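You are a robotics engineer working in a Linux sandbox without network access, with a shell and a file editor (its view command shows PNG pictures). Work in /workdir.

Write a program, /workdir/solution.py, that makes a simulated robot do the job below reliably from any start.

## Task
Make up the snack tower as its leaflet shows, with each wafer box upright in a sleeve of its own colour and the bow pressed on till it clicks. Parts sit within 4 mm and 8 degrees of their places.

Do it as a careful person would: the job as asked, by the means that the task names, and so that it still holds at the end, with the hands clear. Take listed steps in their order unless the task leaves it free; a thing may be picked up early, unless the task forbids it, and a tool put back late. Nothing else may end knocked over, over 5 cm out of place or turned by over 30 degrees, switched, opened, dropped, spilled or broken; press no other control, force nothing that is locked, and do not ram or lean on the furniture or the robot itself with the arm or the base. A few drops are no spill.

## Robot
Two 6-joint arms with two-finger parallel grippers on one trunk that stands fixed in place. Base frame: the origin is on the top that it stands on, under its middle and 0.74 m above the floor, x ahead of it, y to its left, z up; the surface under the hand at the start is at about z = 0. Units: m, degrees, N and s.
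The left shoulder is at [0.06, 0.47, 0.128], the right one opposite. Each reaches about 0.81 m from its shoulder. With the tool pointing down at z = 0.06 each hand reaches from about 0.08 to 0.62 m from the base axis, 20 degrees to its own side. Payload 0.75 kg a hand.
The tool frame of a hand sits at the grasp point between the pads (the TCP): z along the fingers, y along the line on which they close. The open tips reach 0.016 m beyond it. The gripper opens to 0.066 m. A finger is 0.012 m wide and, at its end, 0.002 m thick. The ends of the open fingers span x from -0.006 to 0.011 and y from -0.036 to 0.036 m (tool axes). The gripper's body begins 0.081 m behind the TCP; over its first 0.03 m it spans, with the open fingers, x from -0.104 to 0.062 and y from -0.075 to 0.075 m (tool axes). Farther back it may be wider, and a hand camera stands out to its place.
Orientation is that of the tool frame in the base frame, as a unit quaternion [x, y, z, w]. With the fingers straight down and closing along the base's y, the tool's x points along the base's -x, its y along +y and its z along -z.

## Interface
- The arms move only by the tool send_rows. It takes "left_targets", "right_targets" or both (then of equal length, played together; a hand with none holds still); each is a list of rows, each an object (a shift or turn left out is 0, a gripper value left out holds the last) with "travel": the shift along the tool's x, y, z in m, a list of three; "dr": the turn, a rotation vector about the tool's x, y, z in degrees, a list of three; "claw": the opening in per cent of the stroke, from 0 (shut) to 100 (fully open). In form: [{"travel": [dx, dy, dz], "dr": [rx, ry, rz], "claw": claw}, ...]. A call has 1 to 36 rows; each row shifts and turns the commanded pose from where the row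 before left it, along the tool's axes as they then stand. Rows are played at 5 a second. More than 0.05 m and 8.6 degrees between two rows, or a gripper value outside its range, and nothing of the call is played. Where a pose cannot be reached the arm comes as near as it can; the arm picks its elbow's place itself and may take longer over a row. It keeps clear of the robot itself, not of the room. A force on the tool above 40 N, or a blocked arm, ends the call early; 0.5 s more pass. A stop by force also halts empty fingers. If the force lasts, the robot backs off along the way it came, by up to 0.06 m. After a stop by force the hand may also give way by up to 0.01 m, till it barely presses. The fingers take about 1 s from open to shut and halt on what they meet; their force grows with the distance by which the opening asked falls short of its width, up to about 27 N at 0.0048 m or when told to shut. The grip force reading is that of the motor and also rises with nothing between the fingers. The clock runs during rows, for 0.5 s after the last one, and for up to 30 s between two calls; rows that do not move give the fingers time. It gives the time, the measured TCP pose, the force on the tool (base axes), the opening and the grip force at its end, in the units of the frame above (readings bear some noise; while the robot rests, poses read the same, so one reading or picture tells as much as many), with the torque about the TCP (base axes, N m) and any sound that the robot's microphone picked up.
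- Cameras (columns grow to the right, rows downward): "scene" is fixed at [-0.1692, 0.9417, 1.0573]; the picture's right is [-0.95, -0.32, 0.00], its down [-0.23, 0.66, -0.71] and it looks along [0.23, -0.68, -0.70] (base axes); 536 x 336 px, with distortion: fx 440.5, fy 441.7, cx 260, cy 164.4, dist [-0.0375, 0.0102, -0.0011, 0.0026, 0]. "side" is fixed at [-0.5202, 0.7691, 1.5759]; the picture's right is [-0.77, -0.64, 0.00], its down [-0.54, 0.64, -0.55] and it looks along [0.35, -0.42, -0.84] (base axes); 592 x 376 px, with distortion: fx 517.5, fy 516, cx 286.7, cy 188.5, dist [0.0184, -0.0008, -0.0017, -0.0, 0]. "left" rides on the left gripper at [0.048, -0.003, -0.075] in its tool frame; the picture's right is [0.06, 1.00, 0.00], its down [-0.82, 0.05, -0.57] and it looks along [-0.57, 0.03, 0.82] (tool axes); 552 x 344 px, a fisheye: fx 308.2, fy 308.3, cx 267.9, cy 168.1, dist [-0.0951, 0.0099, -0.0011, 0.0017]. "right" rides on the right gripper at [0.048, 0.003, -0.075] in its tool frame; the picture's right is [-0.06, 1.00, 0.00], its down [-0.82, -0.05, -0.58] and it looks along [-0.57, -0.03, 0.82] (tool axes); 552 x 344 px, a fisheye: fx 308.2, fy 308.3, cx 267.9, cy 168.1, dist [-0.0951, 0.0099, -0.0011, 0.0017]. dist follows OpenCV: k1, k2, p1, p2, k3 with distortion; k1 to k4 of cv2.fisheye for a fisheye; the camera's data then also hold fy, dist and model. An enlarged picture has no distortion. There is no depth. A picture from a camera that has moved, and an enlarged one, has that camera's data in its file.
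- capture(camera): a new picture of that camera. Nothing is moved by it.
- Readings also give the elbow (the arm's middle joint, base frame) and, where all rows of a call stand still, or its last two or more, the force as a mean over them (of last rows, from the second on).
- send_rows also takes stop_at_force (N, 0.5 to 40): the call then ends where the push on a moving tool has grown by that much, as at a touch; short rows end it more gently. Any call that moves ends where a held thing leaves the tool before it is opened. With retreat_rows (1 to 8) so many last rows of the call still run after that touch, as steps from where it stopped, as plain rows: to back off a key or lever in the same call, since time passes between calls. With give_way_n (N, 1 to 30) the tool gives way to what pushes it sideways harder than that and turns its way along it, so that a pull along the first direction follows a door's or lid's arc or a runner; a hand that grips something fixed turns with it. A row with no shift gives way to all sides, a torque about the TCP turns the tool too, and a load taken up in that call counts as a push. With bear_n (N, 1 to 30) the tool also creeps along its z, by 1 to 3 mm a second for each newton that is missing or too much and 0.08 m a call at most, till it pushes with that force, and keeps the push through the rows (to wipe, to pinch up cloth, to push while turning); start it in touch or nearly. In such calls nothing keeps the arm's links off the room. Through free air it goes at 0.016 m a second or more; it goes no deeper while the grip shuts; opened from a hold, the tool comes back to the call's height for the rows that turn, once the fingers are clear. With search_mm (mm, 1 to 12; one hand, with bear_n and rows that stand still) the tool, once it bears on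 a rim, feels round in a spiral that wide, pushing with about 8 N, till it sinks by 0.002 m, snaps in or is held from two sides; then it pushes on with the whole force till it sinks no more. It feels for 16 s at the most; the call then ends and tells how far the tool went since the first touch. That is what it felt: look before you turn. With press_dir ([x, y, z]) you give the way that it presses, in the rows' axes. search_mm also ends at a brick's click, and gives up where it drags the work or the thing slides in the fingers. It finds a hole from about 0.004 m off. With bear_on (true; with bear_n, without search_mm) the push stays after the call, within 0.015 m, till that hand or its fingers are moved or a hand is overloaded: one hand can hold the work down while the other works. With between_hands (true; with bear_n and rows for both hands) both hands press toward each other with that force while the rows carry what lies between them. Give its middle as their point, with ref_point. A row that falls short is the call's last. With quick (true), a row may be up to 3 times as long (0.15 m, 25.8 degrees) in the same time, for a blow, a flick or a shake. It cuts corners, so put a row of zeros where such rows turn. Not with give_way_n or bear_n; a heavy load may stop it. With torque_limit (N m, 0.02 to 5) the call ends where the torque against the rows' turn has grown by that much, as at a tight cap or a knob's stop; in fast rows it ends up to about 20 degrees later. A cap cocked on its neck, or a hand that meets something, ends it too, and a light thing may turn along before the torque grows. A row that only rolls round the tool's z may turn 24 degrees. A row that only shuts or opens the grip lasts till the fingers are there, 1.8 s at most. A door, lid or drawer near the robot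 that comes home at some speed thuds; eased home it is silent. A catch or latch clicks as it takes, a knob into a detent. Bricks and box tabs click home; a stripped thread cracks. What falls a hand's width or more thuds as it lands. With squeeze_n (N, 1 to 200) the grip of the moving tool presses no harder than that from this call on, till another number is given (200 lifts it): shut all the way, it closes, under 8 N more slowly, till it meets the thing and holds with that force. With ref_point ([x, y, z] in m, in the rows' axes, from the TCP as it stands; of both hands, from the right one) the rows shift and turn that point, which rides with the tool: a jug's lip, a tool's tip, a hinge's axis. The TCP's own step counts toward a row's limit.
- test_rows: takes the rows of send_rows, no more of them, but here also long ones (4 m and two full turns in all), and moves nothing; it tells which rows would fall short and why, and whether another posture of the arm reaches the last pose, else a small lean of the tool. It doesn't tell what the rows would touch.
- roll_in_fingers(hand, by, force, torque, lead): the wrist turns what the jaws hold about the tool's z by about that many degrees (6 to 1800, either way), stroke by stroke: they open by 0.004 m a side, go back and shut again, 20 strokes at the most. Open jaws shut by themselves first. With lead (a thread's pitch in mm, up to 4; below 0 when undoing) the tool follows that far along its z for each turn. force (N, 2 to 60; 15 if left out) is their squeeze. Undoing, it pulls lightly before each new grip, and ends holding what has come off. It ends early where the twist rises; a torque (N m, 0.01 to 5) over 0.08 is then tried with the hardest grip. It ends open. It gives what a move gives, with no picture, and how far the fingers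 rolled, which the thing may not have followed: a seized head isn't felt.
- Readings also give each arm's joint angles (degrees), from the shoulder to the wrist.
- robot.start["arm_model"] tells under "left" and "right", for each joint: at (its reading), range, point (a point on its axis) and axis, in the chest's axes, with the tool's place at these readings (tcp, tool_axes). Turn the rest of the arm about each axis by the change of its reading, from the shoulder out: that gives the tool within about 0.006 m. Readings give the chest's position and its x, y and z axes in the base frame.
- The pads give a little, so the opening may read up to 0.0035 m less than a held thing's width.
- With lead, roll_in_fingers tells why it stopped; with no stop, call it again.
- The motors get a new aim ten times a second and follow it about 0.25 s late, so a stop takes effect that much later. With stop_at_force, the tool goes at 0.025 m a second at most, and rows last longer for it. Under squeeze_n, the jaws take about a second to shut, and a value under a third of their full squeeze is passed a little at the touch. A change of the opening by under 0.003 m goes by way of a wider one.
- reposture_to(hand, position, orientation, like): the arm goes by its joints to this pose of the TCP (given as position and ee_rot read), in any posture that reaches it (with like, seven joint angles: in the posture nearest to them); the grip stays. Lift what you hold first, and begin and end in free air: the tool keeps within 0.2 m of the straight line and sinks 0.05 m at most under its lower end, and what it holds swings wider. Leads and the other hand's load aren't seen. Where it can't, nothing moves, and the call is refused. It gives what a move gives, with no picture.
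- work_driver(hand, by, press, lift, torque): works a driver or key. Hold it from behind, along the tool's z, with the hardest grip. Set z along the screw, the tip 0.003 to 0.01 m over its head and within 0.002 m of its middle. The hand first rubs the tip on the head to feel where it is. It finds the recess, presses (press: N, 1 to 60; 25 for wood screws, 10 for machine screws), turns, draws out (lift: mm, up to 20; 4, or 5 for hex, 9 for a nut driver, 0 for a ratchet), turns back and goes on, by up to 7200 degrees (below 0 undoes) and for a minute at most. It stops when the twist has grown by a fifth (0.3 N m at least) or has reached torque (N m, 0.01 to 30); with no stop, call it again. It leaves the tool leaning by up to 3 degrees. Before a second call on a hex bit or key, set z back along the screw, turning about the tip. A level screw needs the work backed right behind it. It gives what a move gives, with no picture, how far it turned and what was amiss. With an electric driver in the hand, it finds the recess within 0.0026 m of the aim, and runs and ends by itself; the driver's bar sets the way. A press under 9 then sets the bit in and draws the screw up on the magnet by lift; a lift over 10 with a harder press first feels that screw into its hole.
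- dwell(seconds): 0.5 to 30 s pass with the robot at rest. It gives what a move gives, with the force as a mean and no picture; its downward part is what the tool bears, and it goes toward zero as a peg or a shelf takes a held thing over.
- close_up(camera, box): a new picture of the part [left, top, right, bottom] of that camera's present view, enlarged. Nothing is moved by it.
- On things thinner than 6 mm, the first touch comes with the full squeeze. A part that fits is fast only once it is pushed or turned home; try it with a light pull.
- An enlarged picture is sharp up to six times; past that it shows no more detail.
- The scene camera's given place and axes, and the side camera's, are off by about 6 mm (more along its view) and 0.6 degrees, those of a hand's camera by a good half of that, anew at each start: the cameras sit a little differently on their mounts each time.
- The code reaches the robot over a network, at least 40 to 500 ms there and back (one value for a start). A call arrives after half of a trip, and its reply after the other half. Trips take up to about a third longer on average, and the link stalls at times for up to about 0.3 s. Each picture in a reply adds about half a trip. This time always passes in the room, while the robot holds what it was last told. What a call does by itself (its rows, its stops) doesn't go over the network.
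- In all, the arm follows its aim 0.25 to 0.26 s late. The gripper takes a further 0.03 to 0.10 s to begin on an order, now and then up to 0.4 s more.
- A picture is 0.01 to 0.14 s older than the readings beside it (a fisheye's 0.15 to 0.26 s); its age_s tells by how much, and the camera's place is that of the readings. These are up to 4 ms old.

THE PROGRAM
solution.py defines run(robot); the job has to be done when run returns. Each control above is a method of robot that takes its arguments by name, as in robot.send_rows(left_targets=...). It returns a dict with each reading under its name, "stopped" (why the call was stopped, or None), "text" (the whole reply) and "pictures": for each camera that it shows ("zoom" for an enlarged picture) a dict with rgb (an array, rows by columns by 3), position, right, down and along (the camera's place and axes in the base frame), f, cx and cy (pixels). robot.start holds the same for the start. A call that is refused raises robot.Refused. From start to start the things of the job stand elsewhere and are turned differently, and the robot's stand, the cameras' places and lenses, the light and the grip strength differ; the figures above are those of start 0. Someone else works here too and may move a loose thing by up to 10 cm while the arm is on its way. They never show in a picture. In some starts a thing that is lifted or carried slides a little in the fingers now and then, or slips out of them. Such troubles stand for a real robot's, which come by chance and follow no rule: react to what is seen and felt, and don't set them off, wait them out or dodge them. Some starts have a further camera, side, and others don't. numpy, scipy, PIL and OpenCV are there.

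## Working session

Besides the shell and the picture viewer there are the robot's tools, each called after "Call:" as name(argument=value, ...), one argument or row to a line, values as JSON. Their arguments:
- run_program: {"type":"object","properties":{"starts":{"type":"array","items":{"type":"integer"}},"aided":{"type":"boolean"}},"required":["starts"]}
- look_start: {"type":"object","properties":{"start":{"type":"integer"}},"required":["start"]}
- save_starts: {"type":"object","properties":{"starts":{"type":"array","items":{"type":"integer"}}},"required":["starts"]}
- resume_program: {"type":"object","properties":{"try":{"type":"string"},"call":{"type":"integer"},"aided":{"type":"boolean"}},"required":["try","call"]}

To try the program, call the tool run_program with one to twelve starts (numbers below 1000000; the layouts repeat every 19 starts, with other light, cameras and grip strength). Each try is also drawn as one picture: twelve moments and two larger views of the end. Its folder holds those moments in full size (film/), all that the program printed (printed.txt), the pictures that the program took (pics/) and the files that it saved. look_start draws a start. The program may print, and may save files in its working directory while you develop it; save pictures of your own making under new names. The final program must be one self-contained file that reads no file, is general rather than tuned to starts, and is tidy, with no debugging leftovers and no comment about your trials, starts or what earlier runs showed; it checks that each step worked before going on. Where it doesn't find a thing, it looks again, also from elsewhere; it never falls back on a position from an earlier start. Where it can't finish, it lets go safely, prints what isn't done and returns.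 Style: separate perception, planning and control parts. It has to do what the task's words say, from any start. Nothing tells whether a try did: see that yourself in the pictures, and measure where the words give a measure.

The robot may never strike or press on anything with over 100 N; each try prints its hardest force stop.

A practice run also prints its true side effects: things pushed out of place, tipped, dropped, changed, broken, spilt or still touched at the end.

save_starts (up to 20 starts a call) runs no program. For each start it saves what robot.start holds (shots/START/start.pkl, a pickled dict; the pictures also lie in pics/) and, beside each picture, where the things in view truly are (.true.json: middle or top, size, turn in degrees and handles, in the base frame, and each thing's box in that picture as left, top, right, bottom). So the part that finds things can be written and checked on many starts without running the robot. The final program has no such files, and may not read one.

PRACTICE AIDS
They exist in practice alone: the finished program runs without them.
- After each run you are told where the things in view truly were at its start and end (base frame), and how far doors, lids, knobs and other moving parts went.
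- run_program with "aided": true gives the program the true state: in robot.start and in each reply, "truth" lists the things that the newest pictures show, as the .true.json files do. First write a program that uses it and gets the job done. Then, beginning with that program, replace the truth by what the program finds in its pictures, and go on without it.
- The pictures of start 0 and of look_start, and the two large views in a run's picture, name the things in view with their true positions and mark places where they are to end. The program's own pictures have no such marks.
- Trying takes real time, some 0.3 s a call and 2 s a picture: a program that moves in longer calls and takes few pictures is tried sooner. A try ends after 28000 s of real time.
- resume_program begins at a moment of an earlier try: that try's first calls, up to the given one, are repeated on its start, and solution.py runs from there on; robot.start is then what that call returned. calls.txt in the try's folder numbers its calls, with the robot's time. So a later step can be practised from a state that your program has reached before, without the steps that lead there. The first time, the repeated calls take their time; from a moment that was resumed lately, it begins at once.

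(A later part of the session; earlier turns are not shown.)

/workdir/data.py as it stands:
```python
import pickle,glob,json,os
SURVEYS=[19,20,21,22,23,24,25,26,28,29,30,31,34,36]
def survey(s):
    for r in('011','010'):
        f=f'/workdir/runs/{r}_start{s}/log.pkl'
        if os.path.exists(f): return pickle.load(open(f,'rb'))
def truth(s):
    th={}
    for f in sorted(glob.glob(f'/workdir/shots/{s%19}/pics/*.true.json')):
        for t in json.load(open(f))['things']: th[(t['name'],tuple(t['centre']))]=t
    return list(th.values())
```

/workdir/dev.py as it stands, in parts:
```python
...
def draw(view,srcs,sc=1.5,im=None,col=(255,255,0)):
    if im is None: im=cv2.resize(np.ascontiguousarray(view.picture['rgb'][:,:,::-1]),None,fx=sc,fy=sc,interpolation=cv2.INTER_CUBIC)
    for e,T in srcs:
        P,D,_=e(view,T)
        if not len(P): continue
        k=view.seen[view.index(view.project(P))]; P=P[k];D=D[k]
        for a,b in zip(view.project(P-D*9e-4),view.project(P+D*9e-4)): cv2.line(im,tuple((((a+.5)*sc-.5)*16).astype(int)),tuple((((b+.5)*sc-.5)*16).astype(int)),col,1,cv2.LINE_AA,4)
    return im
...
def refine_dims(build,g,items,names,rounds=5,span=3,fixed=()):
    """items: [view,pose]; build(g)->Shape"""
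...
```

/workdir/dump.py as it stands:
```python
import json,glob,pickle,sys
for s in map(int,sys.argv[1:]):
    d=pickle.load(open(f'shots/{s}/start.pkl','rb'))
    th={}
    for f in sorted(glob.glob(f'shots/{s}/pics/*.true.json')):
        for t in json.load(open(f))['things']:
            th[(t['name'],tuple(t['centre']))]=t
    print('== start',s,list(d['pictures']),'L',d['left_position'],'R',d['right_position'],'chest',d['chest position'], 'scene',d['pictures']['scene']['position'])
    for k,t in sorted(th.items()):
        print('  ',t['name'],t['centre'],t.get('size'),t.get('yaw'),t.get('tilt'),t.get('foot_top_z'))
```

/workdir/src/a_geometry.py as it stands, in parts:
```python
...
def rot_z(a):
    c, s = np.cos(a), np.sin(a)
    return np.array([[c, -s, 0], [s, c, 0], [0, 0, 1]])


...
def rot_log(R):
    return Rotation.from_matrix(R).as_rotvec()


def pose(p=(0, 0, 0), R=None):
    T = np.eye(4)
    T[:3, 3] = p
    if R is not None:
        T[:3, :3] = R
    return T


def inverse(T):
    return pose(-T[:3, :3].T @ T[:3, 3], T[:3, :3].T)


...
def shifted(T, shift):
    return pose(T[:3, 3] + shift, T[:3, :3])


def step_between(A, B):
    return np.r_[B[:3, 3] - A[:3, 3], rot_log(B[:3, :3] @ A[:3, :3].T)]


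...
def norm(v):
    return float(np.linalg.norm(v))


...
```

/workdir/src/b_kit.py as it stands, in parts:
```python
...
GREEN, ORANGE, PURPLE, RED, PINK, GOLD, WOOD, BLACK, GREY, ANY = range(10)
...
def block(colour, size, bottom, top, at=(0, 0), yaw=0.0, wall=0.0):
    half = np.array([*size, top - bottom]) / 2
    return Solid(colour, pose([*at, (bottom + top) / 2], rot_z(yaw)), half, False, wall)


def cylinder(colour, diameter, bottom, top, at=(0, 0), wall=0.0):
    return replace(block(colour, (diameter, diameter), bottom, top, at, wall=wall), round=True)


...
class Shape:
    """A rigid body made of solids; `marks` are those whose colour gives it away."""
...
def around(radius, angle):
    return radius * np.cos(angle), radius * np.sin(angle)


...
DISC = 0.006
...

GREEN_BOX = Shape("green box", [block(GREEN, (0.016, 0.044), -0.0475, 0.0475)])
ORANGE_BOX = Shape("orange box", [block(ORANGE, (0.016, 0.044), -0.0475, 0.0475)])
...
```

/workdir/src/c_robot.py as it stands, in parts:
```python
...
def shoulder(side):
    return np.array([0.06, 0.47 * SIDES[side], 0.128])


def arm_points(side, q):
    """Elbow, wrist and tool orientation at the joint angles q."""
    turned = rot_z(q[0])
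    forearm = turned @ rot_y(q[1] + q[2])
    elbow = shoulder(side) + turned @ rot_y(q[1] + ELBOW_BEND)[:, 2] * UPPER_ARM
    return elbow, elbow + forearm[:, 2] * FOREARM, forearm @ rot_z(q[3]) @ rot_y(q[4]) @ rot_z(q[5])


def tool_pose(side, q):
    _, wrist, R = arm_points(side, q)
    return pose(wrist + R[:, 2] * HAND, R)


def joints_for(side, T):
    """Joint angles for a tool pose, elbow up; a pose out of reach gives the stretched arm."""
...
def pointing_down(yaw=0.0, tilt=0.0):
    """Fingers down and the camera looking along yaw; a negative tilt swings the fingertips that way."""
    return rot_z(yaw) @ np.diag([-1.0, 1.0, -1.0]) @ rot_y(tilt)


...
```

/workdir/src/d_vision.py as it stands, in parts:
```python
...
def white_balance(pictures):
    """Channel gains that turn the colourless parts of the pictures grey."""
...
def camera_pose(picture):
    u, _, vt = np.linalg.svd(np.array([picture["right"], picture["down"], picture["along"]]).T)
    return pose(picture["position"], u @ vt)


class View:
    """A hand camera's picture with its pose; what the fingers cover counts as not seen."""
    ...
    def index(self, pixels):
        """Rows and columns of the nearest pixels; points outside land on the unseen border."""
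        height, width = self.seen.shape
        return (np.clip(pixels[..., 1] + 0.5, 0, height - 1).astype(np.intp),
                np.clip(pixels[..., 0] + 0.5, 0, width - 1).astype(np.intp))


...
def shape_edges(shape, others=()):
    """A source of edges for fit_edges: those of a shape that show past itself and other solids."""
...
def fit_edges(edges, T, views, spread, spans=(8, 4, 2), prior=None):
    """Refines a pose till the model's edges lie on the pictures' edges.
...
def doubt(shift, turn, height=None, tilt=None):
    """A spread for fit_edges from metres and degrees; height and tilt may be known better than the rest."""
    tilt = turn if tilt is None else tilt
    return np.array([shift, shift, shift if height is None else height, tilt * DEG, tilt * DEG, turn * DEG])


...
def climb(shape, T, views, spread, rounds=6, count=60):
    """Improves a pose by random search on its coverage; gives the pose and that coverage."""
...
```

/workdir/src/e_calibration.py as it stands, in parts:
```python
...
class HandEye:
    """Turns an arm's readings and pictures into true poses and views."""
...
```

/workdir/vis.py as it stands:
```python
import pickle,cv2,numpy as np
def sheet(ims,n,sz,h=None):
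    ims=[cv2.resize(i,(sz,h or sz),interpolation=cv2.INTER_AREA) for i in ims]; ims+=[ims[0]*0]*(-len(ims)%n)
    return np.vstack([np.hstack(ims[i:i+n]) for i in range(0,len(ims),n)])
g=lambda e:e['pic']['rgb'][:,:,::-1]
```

```bash
cd /workdir && sed -n 70,100p solution.py; python3 dump.py 0; python3 -c "
import pickle
L=pickle.load(open('runs/007_start7/log.pkl','rb'))
for i,e in enumerate(L): print(i,e['cam'],e['tag'],e['pic']['rgb'].shape, e.get('thing'))
"; cat shots/0/pics/000_scene.true.json | head -c 1500
```

```text
    return np.stack([pic['f']*x+pic['cx'],pic.get('fy',pic['f'])*y+pic['cy']],1)
VIEWS=[((.22,.17,.28),-75,5),((.38,.14,.29),-140,10),((.14,.12,.28),-10,5),((.10,.26,.26),-110,25),((.34,.33,.28),-150,0),((.41,.31,.28),-45,15),((.24,.36,.28),-15,10)]
def run(robot):
    log=[]; mv=[]; Z={'travel':[0,0,0]}; cur={}
    def go(h,T):
        Ts=joint_path(h,cur[h],T); r=robot.send_rows(**{h+'_targets':rows_path(Ts)+[Z]})
        mv.append((h,ik(h,cur[h]),ik(h,T),ik(h,read_pose(r,h)),r[h+'_ft_force'],r[h+'_torque'])); cur[h]=T
    park=lambda s:pose([.25,s*.45,.3],down(0,0))
    try:
        for h,s in(('left',1),('right',-1)):
            cur[h]=read_pose(robot.start,h); go(h,park(s)); mv.pop(); T=park(s)
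            robot.reposture_to(hand=h,position=T[:3,3].tolist(),orientation=Rot.from_matrix(T[:3,:3]).as_quat().tolist())
        for h,s in(('left',1),('right',-1)):
            for p,yaw,tilt in VIEWS:
                go(h,pose([p[0],s*p[1],p[2]],down(s*yaw,tilt))); r=robot.capture(camera=h)
                log.append(dict(cam=h,pic=r['pictures'][h],read={k:v for k,v in r.items() if k not in('pictures','truth','text')},truth=r.get('truth')))
            go(h,park(s))
        for c in robot.start['pictures']:
            if c in('scene','side'):
                r=robot.capture(camera=c); log.append(dict(cam=c,pic=r['pictures'][c],truth=r.get('truth')))
    finally:
        pickle.dump((log,mv),open('log.pkl','wb'))
== start 0 ['scene', 'right', 'left', 'side'] L [0.3637, 0.3646, 0.2497] R [0.29, -0.0122, 0.2493] chest [0.0001, 0.0001, 0.1279] scene [-0.1692  0.9417  1.0573]
   ribbon bow [0.376, 0.02, 0.033] [0.042, 0.042, 0.047] -171.0 0 [0.009, 0.056]
   sweet tube [0.006, -0.2, 0.038] [0.022, 0.022, 0.076] 41.0 0 [0.0, 0.076]
   sweet tube [0.082, -0.2, 0.038] [0.022, 0.022, 0.076] -149.0 0 [0.0, 0.076]
   sweet tube [0.104, -0.329, 0.038] [0.022, 0.022, 0.076] 106.0 0 [0.0, 0.076]
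   sweet tube [0.175, -0.359, 0.038] [0.022, 0.022, 0.076] 157.0 0 [0.0, 0.076]
   tower base [0.224, 0.015, 0.073] [0.196, 0.196, 0.127] -90.0 0 [0.009, 0.136]
   tower kit board [0.259, 0.015, 0.011] [0.64, 0.3, 0.021] -90.0 0 [0.0, 0.021]
   tower leaflet [0.529, 0.015, 0.133] [0.42, 0.193, 0.265] -90.0 0 [0.0, 0.265]
   upper tier [0.342, -0.262, 0.046] [0.156, 0.156, 0.073] 90.0 0 [0.009, 0.082]
   wafer box [0.02, 0.206, 0.022] [0.044, 0.016, 0.095] 179.0 90 [0.0, 0.044]
   wafer box [0.055, 0.273, 0.048] [0.044, 0.016, 0.095] -165.0 0 [0.0, 0.095]
   wafer box [0.229, 0.36, 0.048] [0.044, 0.016, 0.095] 92.0 0 [0.0, 0.095]
   wafer box [0.309, 0.289, 0.057] [0.044, 0.016, 0.095] -45.0 0 [0.009, 0.104]
   wafer box [0.396, 0.141, 0.057] [0.044, 0.016, 0.095] -71.0 0 [0.009, 0.104]
   wafer box [0.48, 0.32, 0.008] [0.044, 0.016, 0.095] -73.0 90 [0.0, 0.016]
   yellow duster [0.314, 0.485, 0.014] None None None None
0 left fingers_full (344, 552, 3) None
1 left fingers (552, 552, 3) None
2 left fingers_full (344, 552, 3) None
3 left fingers (552, 552, 3) None
4 left fingers_full (344, 552, 3) None
5 left fingers (552, 552, 3) None
6 left fingers_full (344, 552, 3) None
7 left fingers (552, 552, 3) None
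8 right fingers_full (344, 552, 3) None
9 right fingers (552, 552, 3) None
10 right fingers_full (344, 552, 3) None
11 right fingers (552, 552, 3) None
12 right fingers_full (344, 552, 3) None
13 right fingers (552, 552, 3) None
14 right fingers_full (344, 552, 3) None
15 right fingers (552, 552, 3) None
16 right grip_full (344, 552, 3) None
17 right grip (552, 552, 3) None
18 right grip_full (344, 552, 3) None
19 right grip (552, 552, 3) None
20 right grip_full (344, 552, 3) None
21 right grip (552, 552, 3) None
22 right full (344, 552, 3) None
23 right tower base (552, 552, 3) {'name': 'tower base', 'centre': [0.274, -0.035, 0.073], 'size': [0.196, 0.196, 0.127], 'yaw': -90.0, 'tilt': 0, 'foot_top_z': [0.009, 0.136]}
24 right full (344, 552, 3) None
25 right tower base (552, 552, 3) {'name': 'tower base', 'centre': [0.274, -0.035, 0.073], 'size': [0.196, 0.196, 0.127], 'yaw': -90.0, 'tilt': 0, 'foot_top_z': [0.009, 0.136]}
26 left full (344, 552, 3) None
27 left wafer box (552, 552, 3) {'name': 'wafer box', 'centre': [0.175, 0.141, 0.057], 'size': [0.044, 0.016, 0.095], 'yaw': 107.0, 'tilt': 0, 'foot_top_z': [0.009, 0.104]}
28 left full (344, 552, 3) None
29 left wafer box (552, 552, 3) {'name': 'wafer box', 'centre': [0.175, 0.141, 0.057], 'size': [0.044, 0.016, 0.095], 'yaw': 107.0, 'tilt': 0, 'foot_top_z': [0.009, 0.104]}
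30 left full (344, 552, 3) None
31 left wafer box (552, 552, 3) {'name': 'wafer box', 'centre': [0.315, 0.361, 0.015], 'size': [0.044, 0.016, 0.095], 'yaw': 162.0, 'tilt': 82, 'foot_top_z': [0.0, 0.03]}
32 left full (344, 552, 3) None
33 left wafer box (552, 552, 3) {'name': 'wafer box', 'centre': [0.315, 0.361, 0.015], 'size': [0.044, 0.016, 0.095], 'yaw': 162.0, 'tilt': 82, 'foot_top_z': [0.0, 0.03]}
34 right full (344, 552, 3) None
35 right upper tier (552, 552, 3) {'name': 'upper tier', 'centre': [0.364, -0.26, 0.046], 'size': [0.156, 0.156, 0.073], 'yaw': -90.0, 'tilt': 0, 'foot_top_z': [0.009, 0.082]}
36 right full (344, 552, 3) None
37 right upper tier (552, 552, 3) {'name': 'upper tier', 'centre': [0.364, -0.26, 0.046], 'size': [0.156, 0.156, 0.073], 'yaw': -90.0, 'tilt': 0, 'foot_top_z': [0.009, 0.082]}
38 right full (344, 552, 3) None
39 right upper tier (552, 552, 3) {'name': 'upper tier', 'centre': [0.364, -0.26, 0.046], 'size': [0.156, 0.156, 0.073], 'yaw': -90.0, 'tilt': 0, 'foot_top_z': [0.009, 0.082]}
40 right full (344, 552, 3) None
41 right upper tier (552, 552, 3) {'name': 'upper tier', 'centre': [0.364, -0.26, 0.046], 'size': [0.156, 0.156, 0.073], 'yaw': -90.0, 'tilt': 0, 'foot_top_z': [0.009, 0.082]}
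42 right full (344, 552, 3) None
43 right sweet tube (552, 552, 3) {'name': 'sweet tube', 'centre': [0.114, -0.32, 0.011], 'size': [0.022, 0.022, 0.076], 'yaw': 90.0, 'tilt': 90, 'foot_top_z': [-0.004, 0.026]}
44 right full (344, 552, 3) None
45 right sweet tube (552, 552, 3) {'name': 'sweet tube', 'centre': [0.114, -0.32, 0.011], 'size': [0.022, 0.022, 0.076], 'yaw': 90.0, 'tilt': 90, 'foot_top_z': [-0.004, 0.026]}
46 right full (344, 552, 3) None
47 right sweet tube (552, 552, 3) {'name': 'sweet tube', 'centre': [0.425, -0.118, 0.047], 'size': [0.022, 0.022, 0.076], 'yaw': 159.0, 'tilt': 0, 'foot_top_z': [0.009, 0.085]}
48 right full (344, 552, 3) None
49 right sweet tube (552, 552, 3) {'name': 'sweet tube', 'centre': [0.425, -0.118, 0.047], 'size': [0.022, 0.022, 0.076], 'yaw': 159.0, 'tilt': 0, 'foot_top_z': [0.009, 0.085]}
50 left full (344, 552, 3) None
51 left ribbon bow (552, 552, 3) {'name': 'ribbon bow', 'centre': [0.248, 0.146, 0.033], 'size': [0.042, 0.042, 0.047], 'yaw': 155.0, 'tilt': 0, 'foot_top_z': [0.009, 0.056]}
52 left full (344, 552, 3) None
53 left ribbon bow (552, 552, 3) {'name': 'ribbon bow', 'centre': [0.248, 0.146, 0.033], 'size': [0.042, 0.042, 0.047], 'yaw': 155.0, 'tilt': 0, 'foot_top_z': [0.009, 0.056]}
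54 left full (344, 552, 3) None
55 left ribbon bow (552, 552, 3) {'name': 'ribbon bow', 'centre': [0.248, 0.146, 0.033], 'size': [0.042, 0.042, 0.047], 'yaw': 155.0, 'tilt': 0, 'foot_top_z': [0.009, 0.056]}
56 left full (344, 552, 3) None
57 left ribbon bow (552, 552, 3) {'name': 'ribbon bow', 'centre': [0.248, 0.146, 0.033], 'size': [0.042, 0.042, 0.047], 'yaw': 155.0, 'tilt': 0, 'foot_top_z': [0.009, 0.056]}
{"time_s": 0.0, "things": [{"name": "tower base", "centre": [0.224, 0.015, 0.073], "size": [0.196, 0.196, 0.127], "yaw": -90.0, "tilt": 0, "foot_top_z": [0.009, 0.136], "box": [208, 149, 267, 198]}, {"name": "wafer box", "centre": [0.229, 0.36, 0.048], "size": [0.044, 0.016, 0.095], "yaw": 92.0, "tilt": 0, "foot_top_z": [0.0, 0.095], "box": [182, 240, 198, 274]}, {"name": "wafer box", "centre": [0.48, 0.32, 0.008], "size": [0.044, 0.016, 0.095], "yaw": -73.0, "tilt": 90, "foot_top_z": [0.0, 0.016], "box": [102, 223, 138, 239]}, {"name": "wafer box", "centre": [0.309, 0.289, 0.057], "size": [0.044, 0.016, 0.095], "yaw": -45.0, "tilt": 0, "foot_top_z": [0.009, 0.104], "box": [167, 211, 182, 244]}, {"name": "wafer box", "centre": [0.396, 0.141, 0.057], "size": [0.044, 0.016, 0.095], "yaw": -71.0, "tilt": 0, "foot_top_z": [0.009, 0.104], "box": [167, 188, 175, 199]}, {"name": "wafer box", "centre": [0.02, 0.206, 0.022], "size": [0.044, 0.016, 0.095], "yaw": 179.0, "tilt": 90, "foot_top_z": [0.0, 0.044], "box": [264, 227, 297, 249]}, {"name": "wafer box", "centre": [0.055, 0.273, 0.048], "size": [0.044, 0.016, 0.095], "yaw": -165.0, "tilt": 0, "foot_top_z": [0.0, 0.095], "box": [253, 236, 269, 261]}, {"name": "upper tier", "centre": [0.342, -0.262, 0.046], "size": [0.156, 0.156, 0.073], "yaw": 90.0, "tilt": 0, "foot_top_z": [0.009, 0.082], "box": [213, 105, 254, 135]},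 {"name": "sweet tube", "centre": [0.104, -0.329, 0.038], "size": [0.022, 0.022, 0.076], "yaw": 106.0, "tilt": 0, 
```

View /workdir/start0/pics/000_scene.png

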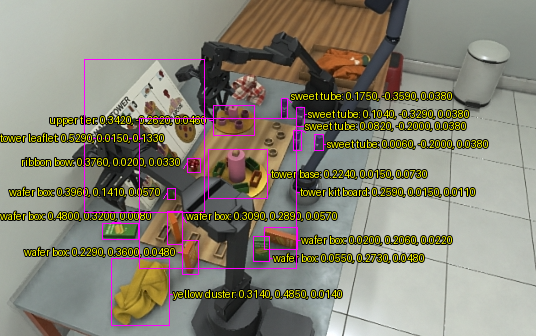

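```bash
cd /workdir && export OMP_NUM_THREADS=1 OPENBLAS_NUM_THREADS=1 && python3 -c "
from data import *
for s in range(19):
    T=truth(s); o=[]
    for n,k in (('tower base','BASE'),('upper tier','TIER'),('ribbon bow','BOW'),('wafer box','b'),('sweet tube','t')):
        for t in T:
            if t['name']==n: o.append('%s(%d,%d,%d|%d%s)'%(k,*[round(x*1e3) for x in t['centre']],t['yaw'],'/%d'%t['tilt'] if t['tilt'] else ''))
    print(s,' '.join(o))
"
python3 -c "
import pickle,cv2
from vis import *
L=pickle.load(open('runs/007_start7/log.pkl','rb'))
cv2.imwrite('v/m.png',sheet([g(L[i]) for i in (35,37,39,41,51,53,55,57)],4,400))
"
```

```text
0 BASE(224,15,73|-90) TIER(342,-262,46|90) BOW(376,20,33|-171) b(229,360,48|92) b(480,320,8|-73/90) b(309,289,57|-45) b(396,141,57|-71) b(20,206,22|179/90) b(55,273,48|-165) t(104,-329,38|106) t(6,-200,38|41) t(175,-359,38|157) t(82,-200,38|-149)
1 BASE(274,-35,73|-90) TIER(392,-343,46|92) BOW(373,150,33|-154) b(87,205,22|7/90) b(75,255,8|-89/90) b(538,293,8|-83/90) b(421,-19,57|-100) b(422,356,10|165/90) b(71,105,8|107/90) t(278,104,47|-162) t(69,-165,38|-60) t(425,-69,47|-120) t(114,-317,38|38)
2 BASE(353,-12,73|-85) TIER(414,-210,46|-90) BOW(591,326,24|50) b(339,401,9|-177/90) b(402,274,57|-47) b(491,233,57|-128) b(397,130,57|-102) b(328,194,57|-94) b(137,278,48|-104) t(154,-251,38|114) t(201,-327,38|89) t(370,-328,38|-144) t(226,-217,47|-34)
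3 BASE(274,-35,73|-90) TIER(364,-260,46|-90) BOW(422,-52,33|-2) b(411,47,57|-174) b(122,210,13|151/93) b(48,243,8|-47/90) b(179,145,57|29) b(515,239,48|57) b(393,102,57|53) t(228,98,47|103) t(192,-408,11|-1/90) t(438,-128,47|-126) t(115,-144,38|-126)
4 BASE(188,-7,73|-103) TIER(364,-260,46|-90) BOW(267,155,33|12) b(257,269,57|-155) b(351,-8,57|99) b(162,157,57|80) b(338,220,57|58) b(396,-117,57|-154) b(446,175,57|79) t(78,-180,38|117) t(76,-269,38|-66) t(415,-66,47|-68) t(118,-359,38|-166)
5 BASE(253,18,73|4) TIER(320,-194,46|-177) BOW(422,298,24|166) b(242,243,57|-149) b(285,326,57|94) b(302,153,57|157) b(220,301,57|69) b(110,196,57|-130) b(42,285,8|103/90) t(182,-243,47|59) t(139,-327,38|130) t(-3,-115,38|8) t(177,-395,38|42)
6 BASE(212,2,73|-169) TIER(364,-260,46|-90) BOW(442,114,33|-91) b(534,306,48|-108) b(88,327,48|105) b(74,139,22|-89/90) b(262,254,57|142) b(371,110,57|-164) b(535,239,8|85/90) t(168,-194,47|-34) t(259,-186,47|-156) t(452,-105,47|-127) t(341,-374,38|104)
7 BASE(274,-35,73|-90) TIER(364,-260,46|-90) BOW(248,146,33|155) b(175,141,57|107) b(315,361,15|162/82) b(449,276,57|-48) b(232,359,48|-48) b(264,216,57|61) b(162,260,57|-35) t(114,-320,11|90/90) t(425,-118,47|159) t(243,-273,47|38) t(204,-379,38|95)
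8 BASE(324,15,73|-90) TIER(388,-298,46|-89) BOW(405,-133,33|-81) b(189,419,8|24/90) b(332,315,57|61) b(123,163,48|108) b(226,269,57|-70) b(146,268,48|-94) b(492,211,57|72) t(461,-57,47|-126) t(161,-14,38|-178) t(229,-193,47|-15) t(149,-197,38|-99)
9 BASE(214,43,73|83) TIER(350,-284,46|104) BOW(454,278,33|-90) b(380,68,57|-110) b(247,193,57|74) b(403,3,57|-47) b(90,314,8|75/90) b(164,212,57|-83) b(369,246,57|41) t(305,-137,47|139) t(98,-264,38|-11) t(65,-145,38|-140) t(110,-189,11|91/90)
10 BASE(259,46,73|165) TIER(364,-210,46|-90) BOW(433,-81,33|-152) b(166,203,57|42) b(308,410,14|-17/83) b(456,266,57|124) b(196,393,8|5/90) b(358,301,57|-113) b(267,219,57|-82) t(182,-364,11|-19/90) t(259,-237,47|94) t(215,-330,38|-61) t(366,-324,38|-27)
11 BASE(218,-18,73|-117) TIER(364,-260,46|-90) BOW(285,210,33|123) b(370,271,57|-114) b(178,358,20|-10/76) b(90,171,48|-21) b(194,423,8|165/90) b(427,58,57|-124) b(501,278,48|71) t(151,-368,38|90) t(307,-378,38|107) t(80,-268,38|33) t(223,-373,38|-70)
12 BASE(192,-11,73|19) TIER(364,-260,46|-90) BOW(170,353,24|79) b(357,52,57|128) b(338,269,57|73) b(451,260,57|80) b(104,294,48|-64) b(416,-9,57|-44) b(240,190,57|-13) t(210,-420,38|4) t(436,-135,47|-41) t(114,-176,38|-26) t(197,-313,47|-18)
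13 BASE(272,6,73|-121) TIER(337,-224,46|93) BOW(512,224,24|90) b(141,369,48|9) b(27,179,48|25) b(217,175,57|-14) b(-55,126,48|-97) b(206,335,48|103) b(373,368,10|163/91) t(239,-425,38|-63) t(170,-373,38|-64) t(116,-259,47|-70) t(32,-306,38|13)
14 BASE(224,15,73|-90) TIER(314,-210,46|-90) BOW(45,258,24|164) b(384,333,57|-163) b(150,143,57|-19) b(305,271,57|160) b(46,154,48|14) b(396,183,57|-95) b(396,59,57|-13) t(195,-235,47|-101) t(20,-197,38|-114) t(154,-374,38|-154) t(131,-350,11|1/90)
15 BASE(274,15,73|-90) TIER(347,-193,46|-90) BOW(343,156,33|-23) b(116,276,48|169) b(450,140,57|125) b(118,348,48|34) b(352,318,57|34) b(245,262,57|98) b(545,281,22|88/90) t(112,-254,38|86) t(99,-189,38|164) t(281,-360,38|-137) t(455,-238,47|20)
16 BASE(209,6,73|-176) TIER(364,-260,46|-90) BOW(165,-140,33|178) b(388,55,57|-83) b(89,203,8|102/90) b(304,-129,57|-178) b(400,-47,57|-106) b(190,278,57|-161) b(447,281,57|-14) t(86,-354,38|0) t(114,-238,11|89/90) t(239,-390,38|0) t(254,-445,38|-10)
17 BASE(274,-35,73|-90) TIER(364,-260,46|-90) BOW(421,-74,33|-48) b(431,19,57|78) b(82,114,22|1/90) b(118,358,48|32) b(359,186,57|-73) b(94,307,8|-148/90) b(436,167,57|114) t(221,-260,47|-13) t(105,-173,11|90/90) t(178,-350,47|81) t(325,-367,38|175)
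18 BASE(288,38,73|81) TIER(416,-231,46|-2) BOW(455,62,33|92) b(449,359,48|-6) b(228,382,48|-64) b(173,364,48|-1) b(507,129,57|91) b(225,250,57|35) b(137,242,48|-134) t(127,-295,38|170) t(287,-116,47|47) t(227,-351,38|-16) t(174,-303,38|-142)
```

View /workdir/v/m.png

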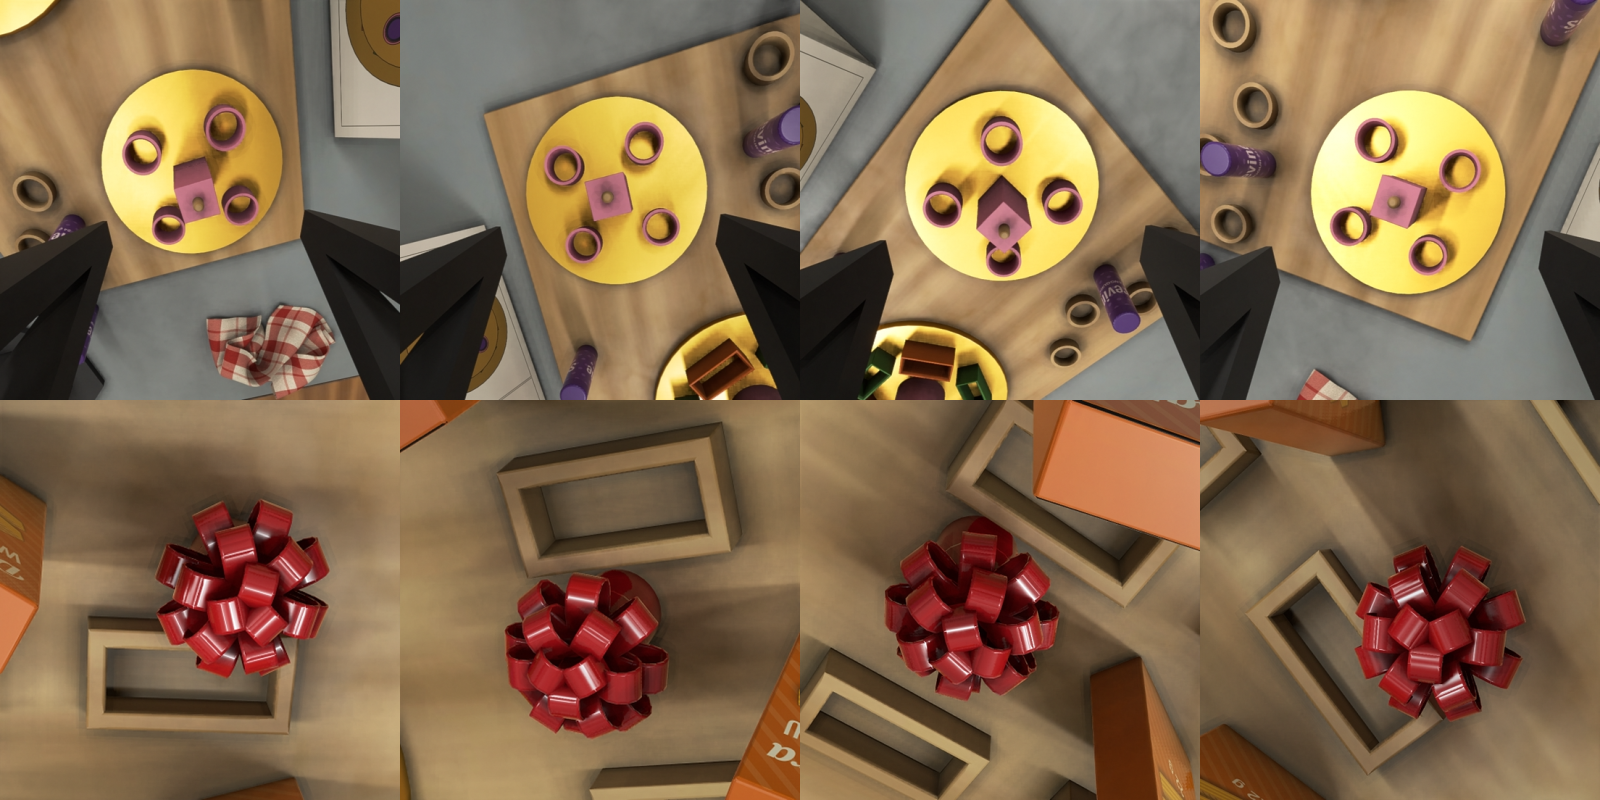

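```bash
cd /workdir && export OMP_NUM_THREADS=1 OPENBLAS_NUM_THREADS=1 && cat > t_tier.py <<'EOF'
from dev import *
items=[]
for s in (7,17):
    L=pickle.load(open(f'runs/007_start{s}/log.pkl','rb'))
    gains=white_balance([e['pic'] for e in L if e['tag']=='full'])
    for e in L:
        if e['tag']=='upper tier':
            t=e['thing']; v=View(e['pic'],gains,np.eye(4),camera_pose(e['pic']),None)
            T=pose([*t['centre'][:2],.009],rot_z(t['yaw']*DEG))
            T=climb(TIER,T,[v],doubt(.015,4,.003,1),rounds=10,count=150)[0]
            f=fit_edges(shape_edges(TIER),T,[v],doubt(.02,4),(20,14,8,5)); print(f.quality,f.samples)
            items.append([v,f.pose])
names='D disc R rd rtop wall pw ptop pind pintop'.split()
def build(g):
    D,disc,R,rd,rtop,wall,pw,ptop,pind,pintop=g
    return Shape('',[cylinder(GOLD,D,0,disc),block(PINK,(pw,pw),disc,ptop),cylinder(WOOD,pind,ptop,pintop)]+[cylinder(PINK,rd,disc,rtop,around(R,a),wall) for a in (45+90*np.arange(4))*DEG])
g=refine_dims(build,[.156,.006,.047,.03,.024,.002,.028,.056,.008,.073],items,names,fixed=('D','disc','pintop'),span=7,rounds=5)
g=refine_dims(build,g,items,names,fixed=('D','disc','pintop'),span=3,rounds=4)
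cv2.imwrite('v/m.png',np.hstack([draw(items[i][0],[(shape_edges(build(g)),items[i][1])],3)[230:1230,330:1230] for i in (0,2)]))
EOF
python3 t_tier.py
```

```text
0.7198050300390165 309
0.7327124465832671 314
0.6646026023818328 306
0.6821946603848773 303
0.5939803036773226 282
0.7197792235641232 307
0.6734125307461417 290
0.7128628188530542 317
D 156.00 disc 6.00 R 47.19 rd 29.91 rtop 25.03 wall 2.37 pw 27.87 ptop 61.12 pind 7.00 pintop 73.00 q 0.741
D 156.00 disc 6.00 R 47.14 rd 29.85 rtop 25.46 wall 2.37 pw 27.82 ptop 62.13 pind 6.78 pintop 73.00 q 0.832
D 156.00 disc 6.00 R 47.12 rd 29.85 rtop 25.60 wall 2.38 pw 27.79 ptop 62.35 pind 6.89 pintop 73.00 q 0.828
D 156.00 disc 6.00 R 47.11 rd 29.85 rtop 25.61 wall 2.38 pw 27.80 ptop 62.33 pind 6.88 pintop 73.00 q 0.831
D 156.00 disc 6.00 R 47.12 rd 29.84 rtop 25.62 wall 2.38 pw 27.79 ptop 62.34 pind 6.88 pintop 73.00 q 0.830
D 156.00 disc 6.00 R 47.09 rd 29.90 rtop 25.84 wall 2.33 pw 27.80 ptop 62.60 pind 7.05 pintop 73.00 q 0.837
D 156.00 disc 6.00 R 47.08 rd 29.88 rtop 26.02 wall 2.33 pw 27.78 ptop 62.90 pind 7.20 pintop 73.00 q 0.833
D 156.00 disc 6.00 R 47.06 rd 29.86 rtop 26.12 wall 2.32 pw 27.76 ptop 63.09 pind 7.31 pintop 73.00 q 0.840
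D 156.00 disc 6.00 R 47.05 rd 29.85 rtop 26.21 wall 2.32 pw 27.75 ptop 63.25 pind 7.38 pintop 73.00 q 0.838
```

View /workdir/v/m.png

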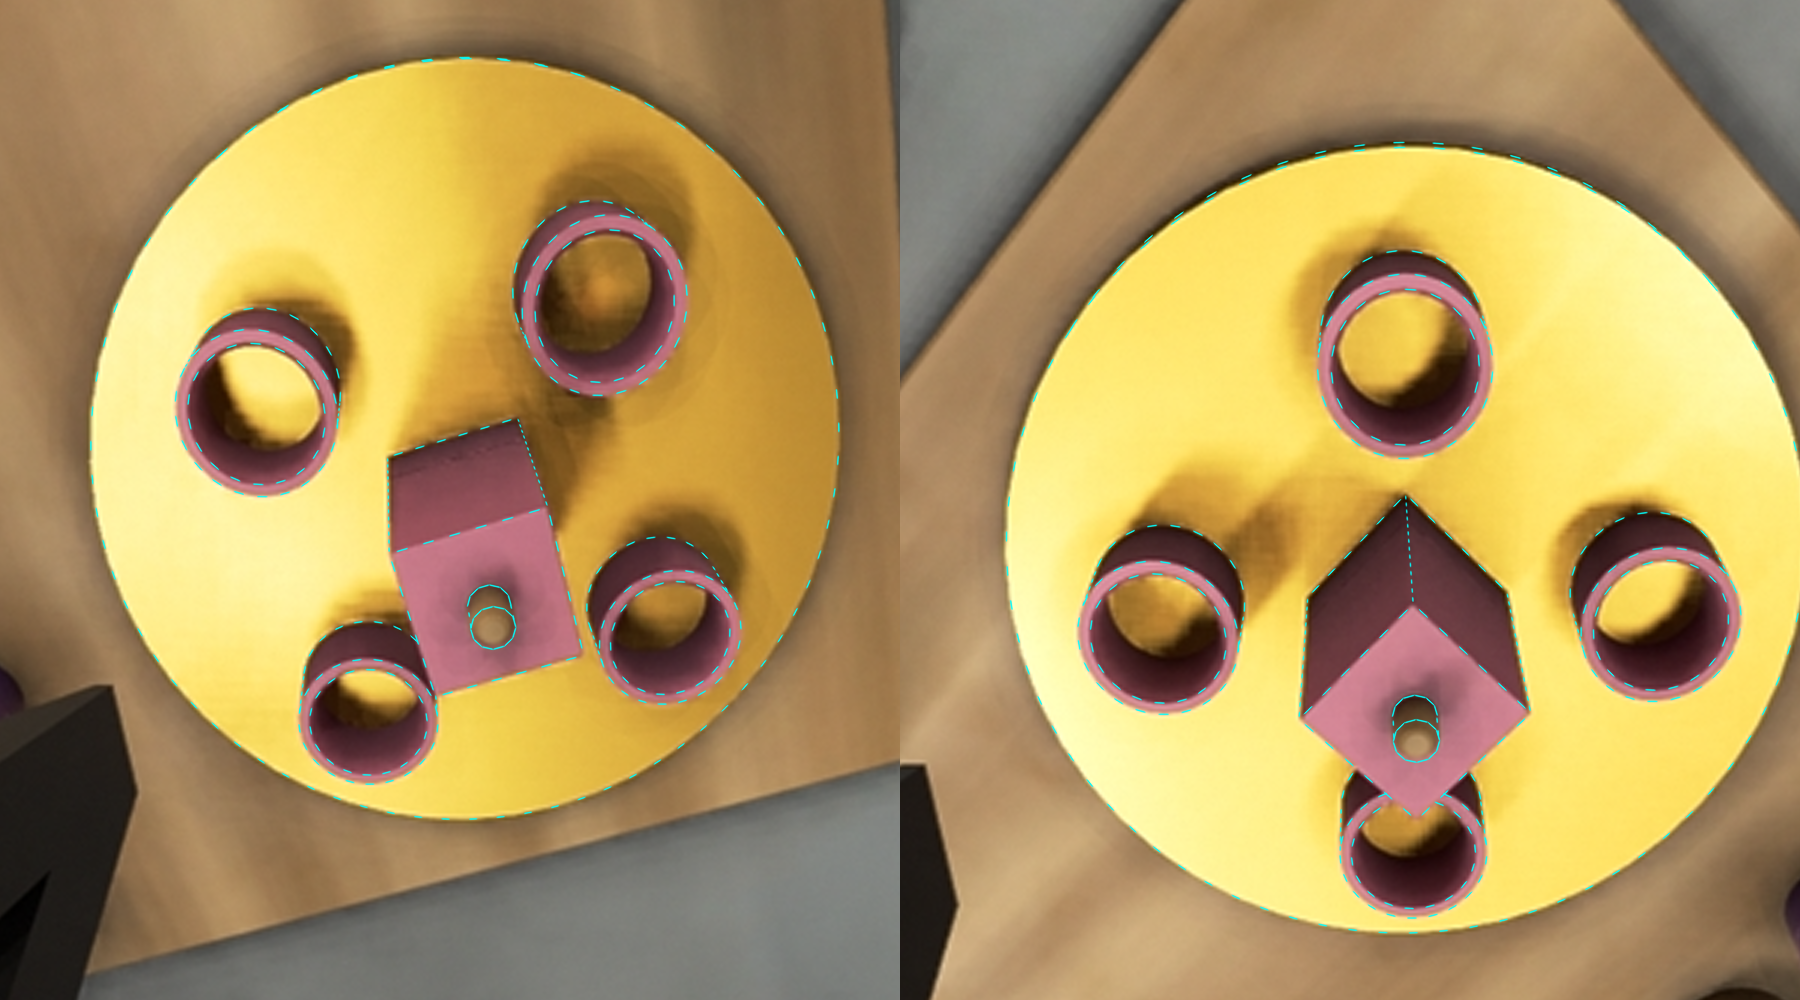

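```bash
cd /workdir && export OMP_NUM_THREADS=1 OPENBLAS_NUM_THREADS=1 && python3 - <<'EOF'
import re
s=open('src/b_kit.py').read()
a=s.index('RINGS = '); b=s.index('GREEN_BOX')
s=s[:a]+'''RING_TOP, KNOB_TOP, PIN_TOP = DISC + 0.020, DISC + 0.057, 0.073
RINGS = [cylinder(PINK, 0.0299, DISC, RING_TOP, around(0.047, a), 0.0023) for a in (45 + 90 * np.arange(4)) * DEG]
KNOB = block(PINK, (0.0278, 0.0278), DISC, KNOB_TOP)
TIER = Shape("upper tier", [KNOB, *RINGS, cylinder(GOLD, 0.156, 0, DISC), cylinder(WOOD, 0.007, KNOB_TOP, PIN_TOP)],
             [KNOB, *RINGS])

'''+s[b:]
open('src/b_kit.py','w').write(s)
EOF
cat > src/h_arm.py <<'EOF'


# ======================================================================
# Control: one arm, with its sag and the play in its joints
# ======================================================================

FRICTION = np.radians([0.25, 0.9, 0.6, 0.25, 0.25, 0.25])
AT_REST = np.radians([0.03, 0.03, 0.04, 0.12, 0.1, 0.3])
STILL = {"travel": [0.0, 0.0, 0.0]}


def rows_along(poses):
    """Rows that take the commanded pose through these poses."""
    steps = [inverse(a) @ b for a, b in zip(poses, poses[1:])]
    return [{"travel": T[:3, 3].tolist(), "dr": np.degrees(rot_log(T[:3, :3])).tolist()} for T in steps]


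def joint_steps(side, a, b, length=0.04, turn=7 * DEG):
    """Even steps from joints a to joints b, each short enough for one row."""
    probes = [tool_pose(side, q) for q in np.linspace(a, b, 7)]
    steps = [step_between(A, B) for A, B in zip(probes, probes[1:])]
    count = int(np.ceil(6 * max(max(norm(s[:3]) / length, norm(s[3:]) / turn) for s in steps) + 1e-9))
    return list(np.linspace(a, b, count + 1)[1:])


class Arm:
    """Moves one arm. Paths are given in true joint angles; `aim` is what the robot was last told."""

    def __init__(self, robot, side):
        self.robot, self.side = robot, side
        self.take(robot.start)
        self.eye = HandEye(side, inverse(tool_pose(side, self.read)) @ camera_pose(robot.start["pictures"][side]))
        self.aim, self.way, self.trim = self.read.copy(), np.zeros(6), np.zeros((2, 6))

    def take(self, reply):
        """Keeps the readings; the TCP's position reads finer than the joint angles and refines them."""
        mirror = -SIDES[self.side]
        q = np.radians(reply[f"{self.side}_joint angles"])[[0, 1, 3, 4, 5, 6]] * [mirror, 1, 1, mirror, 1, mirror]
        at = tool_pose(self.side, q)[:3, 3]
        J = np.array([tool_pose(self.side, q + d)[:3, 3] - at for d in 1e-5 * np.eye(6)]).T / 1e-5
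        self.read = q + J.T @ np.linalg.solve(J @ J.T + 0.1 ** 2 * np.eye(3), reply[f"{self.side}_position"] - at)
        self.opening, self.reply = reply[f"{self.side}_gripper_width"], reply

    @property
    def joints(self):
        return self.read + self.eye.offsets

    @property
    def tool(self):
        return tool_pose(self.side, self.joints)

    def lead(self, q, way):
        """How far the aim must lie from the joints for them to stand at q, arriving in the given directions."""
        reach = np.hypot(*(arm_points(self.side, q)[1] - shoulder(self.side))[:2])
        sag = np.radians([0, 2.9 * reach, 0.35, 0, 0, 0])
        return way * FRICTION - sag + self.trim[0] * (1 - way) / 2 + self.trim[1] * (1 + way) / 2

    def send(self, rows, **options):
        self.take(self.robot.send_rows(**{f"{self.side}_targets": rows}, **options))
        return self.reply

    def follow(self, path, **options):
        aims, last, before = [self.aim], self.read, self.read
        for q in np.array(path) - self.eye.offsets:
            moves = np.abs(q - last) > AT_REST
            self.way = np.sign(q - last) * moves
            last = np.where(moves, q, last)
            aims += joint_steps(self.side, aims[-1], last + self.lead(last, self.way), 0.048, 8.3 * DEG)
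        rows = rows_along([tool_pose(self.side, aim) for aim in aims]) + [STILL]
        for first in range(0, len(rows), 36):
            self.send(rows[first:first + 36], **options)
        self.aim = aims[-1]
        error = self.aim - self.read - self.lead(self.read, self.way)
        LOG.append(dict(goal=last, before=before, read=self.read, aim=self.aim, way=self.way, trim=self.trim.copy(),
                        force=self.reply[self.side + "_ft_force"], stopped=self.reply["stopped"], time=self.reply["time_s"]))
        self.trim += 0.8 * error * [self.way < 0, self.way > 0]

    def synchronise(self, q):
        T = tool_pose(self.side, q)
        self.take(self.robot.reposture_to(hand=self.side, position=T[:3, 3].tolist(),
                                          orientation=Rotation.from_matrix(T[:3, :3]).as_quat().tolist()))
        self.aim = q
EOF
cat > build.sh <<'EOF'
#!/bin/bash
# usage: build.sh main.py  -> solution.py
cd /workdir; cat src/[a-y]_*.py "$@" > solution.py; python3 -m py_compile solution.py && wc -l solution.py
EOF
chmod +x build.sh; mkdir -p exp; cat > exp/ctl.py <<'EOF'

import pickle
def run(robot):
    rng=np.random.default_rng(1); out=[]
    try:
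        arms={h:Arm(robot,h) for h in SIDES}
        for h,a in arms.items():
            q=joints_for(h,pose([.25,SIDES[h]*.45,.3],pointing_down())); a.follow(joint_steps(h,a.joints,q)); a.synchronise(q); a.trim[:]=0
        for h,a in arms.items():
            s=SIDES[h]
            for k in range(4):
                T=pose([rng.uniform(.12,.2),s*rng.uniform(-.02,.12),.22],pointing_down(rng.uniform(-2,0)*s,rng.uniform(-.25,0)))
                LOG.clear(); a.follow(joint_steps(h,a.joints,joints_for(h,T)))
                for i in range(5): a.follow([joints_for(h,T)])
                T=shifted(T,[*rng.normal(size=2)*.003,-.003])
                for i in range(3): a.follow([joints_for(h,T)])
                for i in range(5):
                    T=shifted(T,[0,0,-.004]); a.follow([joints_for(h,T)])
                a.take(robot.dwell(seconds=3)); LOG.append(dict(LOG[-1],read=a.read,before=LOG[-1]['read']))
                out.append((h,list(LOG)))
            a.follow(joint_steps(h,a.joints,joints_for(h,pose([.25,s*.45,.3],pointing_down()))))
    finally: pickle.dump(out,open('log.pkl','wb'))
EOF
./build.sh exp/ctl.py
```

```text
778 solution.py
```

Call:
run_program(
  starts=[0,4],
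)

```text
start 0: the program ran to its end; ended at 193 s after 126 calls; force stops 0; side effects: none; picture: runs/012_start0/film.png
truly, at the start (base frame, m): tower base middle [0.224, 0.015, 0.073], turned -90.0 degrees; wafer box middle [0.229, 0.36, 0.048], turned 92.0 degrees; wafer box middle [0.48, 0.32, 0.008], turned -73.0 degrees; wafer box middle [0.309, 0.289, 0.057], turned -45.0 degrees; wafer box middle [0.396, 0.141, 0.057], turned -71.0 degrees; wafer box middle [0.02, 0.206, 0.022], turned 179.0 degrees; wafer box middle [0.055, 0.273, 0.048], turned -165.0 degrees; upper tier middle [0.342, -0.262, 0.046], turned 90.0 degrees; sweet tube middle [0.104, -0.329, 0.038], turned 106.0 degrees; sweet tube middle [0.006, -0.2, 0.038], turned 41.0 degrees; sweet tube middle [0.175, -0.359, 0.038], turned 157.0 degrees; sweet tube middle [0.082, -0.2, 0.038], turned -149.0 degrees; ribbon bow middle [0.376, 0.02, 0.033], turned -171.0 degrees; tower kit board middle [0.259, 0.015, 0.011], turned -90.0 degrees; yellow duster middle [0.314, 0.485, 0.014]; tower leaflet middle [0.529, 0.015, 0.133], turned -90.0 degrees
truly, at the end (base frame, m): tower base middle [0.224, 0.015, 0.073], turned -90.0 degrees; wafer box middle [0.229, 0.36, 0.048], turned 92.0 degrees; wafer box middle [0.48, 0.32, 0.008], turned -73.0 degrees; wafer box middle [0.309, 0.289, 0.057], turned -45.0 degrees; wafer box middle [0.396, 0.141, 0.057], turned -71.0 degrees; wafer box middle [0.02, 0.206, 0.022], turned 179.0 degrees; wafer box middle [0.055, 0.273, 0.048], turned -165.0 degrees; upper tier middle [0.342, -0.262, 0.046], turned 90.0 degrees; sweet tube middle [0.104, -0.329, 0.038], turned 106.0 degrees; sweet tube middle [0.006, -0.2, 0.038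], turned 41.0 degrees; sweet tube middle [0.175, -0.359, 0.038], turned 157.0 degrees; sweet tube middle [0.082, -0.2, 0.038], turned -149.0 degrees; ribbon bow middle [0.376, 0.02, 0.033], turned -171.0 degrees; red dishcloth middle [0.348, -0.464, 0.019]; yellow duster middle [0.314, 0.485, 0.014]

start 4: the program ran to its end; ended at 191 s after 126 calls; force stops 0; side effects: none; picture: runs/012_start4/film.png
truly, at the start (base frame, m): tower base middle [0.188, -0.007, 0.073], turned -103.0 degrees; wafer box middle [0.257, 0.269, 0.057], turned -155.0 degrees; wafer box middle [0.351, -0.008, 0.057], turned 99.0 degrees; wafer box middle [0.162, 0.157, 0.057], turned 80.0 degrees; wafer box middle [0.338, 0.22, 0.057], turned 58.0 degrees; wafer box middle [0.396, -0.117, 0.057], turned -154.0 degrees; wafer box middle [0.446, 0.175, 0.057], turned 79.0 degrees; upper tier middle [0.364, -0.26, 0.046], turned -90.0 degrees; sweet tube middle [0.078, -0.18, 0.038], turned 117.0 degrees; sweet tube middle [0.076, -0.269, 0.038], turned -66.0 degrees; sweet tube middle [0.415, -0.066, 0.047], turned -68.0 degrees; sweet tube middle [0.118, -0.359, 0.038], turned -166.0 degrees; ribbon bow middle [0.267, 0.155, 0.033], turned 12.0 degrees; tower kit board middle [0.309, -0.035, 0.011], turned -90.0 degrees; tower leaflet middle [0.579, -0.026, 0.133], turned -91.0 degrees; yellow duster middle [0.365, 0.435, 0.014]
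truly, at the end (base frame, m): tower base middle [0.188, -0.007, 0.073], turned -103.0 degrees; wafer box middle [0.257, 0.269, 0.057], turned -155.0 degrees; wafer box middle [0.351, -0.008, 0.057], turned 99.0 degrees; wafer box middle [0.162, 0.157, 0.057], turned 80.0 degrees; wafer box middle [0.338, 0.22, 0.057], turned 58.0 degrees; wafer box middle [0.396, -0.117, 0.057], turned -154.0 degrees; wafer box middle [0.446, 0.175, 0.057], turned 79.0 degrees; upper tier middle [0.364, -0.26, 0.046], turned -90.0 degrees; sweet tube middle [0.078, -0.18, 0.038], turned 117.0 degrees; sweet tube middle [0.076, -0.269, 0.038], turned -66.0 degrees; sweet tube middle [0.415, -0.066, 0.047], turned -68.0 degrees; sweet tube middle [0.118, -0.359, 0.038], turned -166.0 degrees; ribbon bow middle [0.267, 0.155, 0.033], turned 12.0 degrees; yellow duster middle [0.365, 0.435, 0.014]; red dishcloth middle [0.398, -0.514, 0.019]
```

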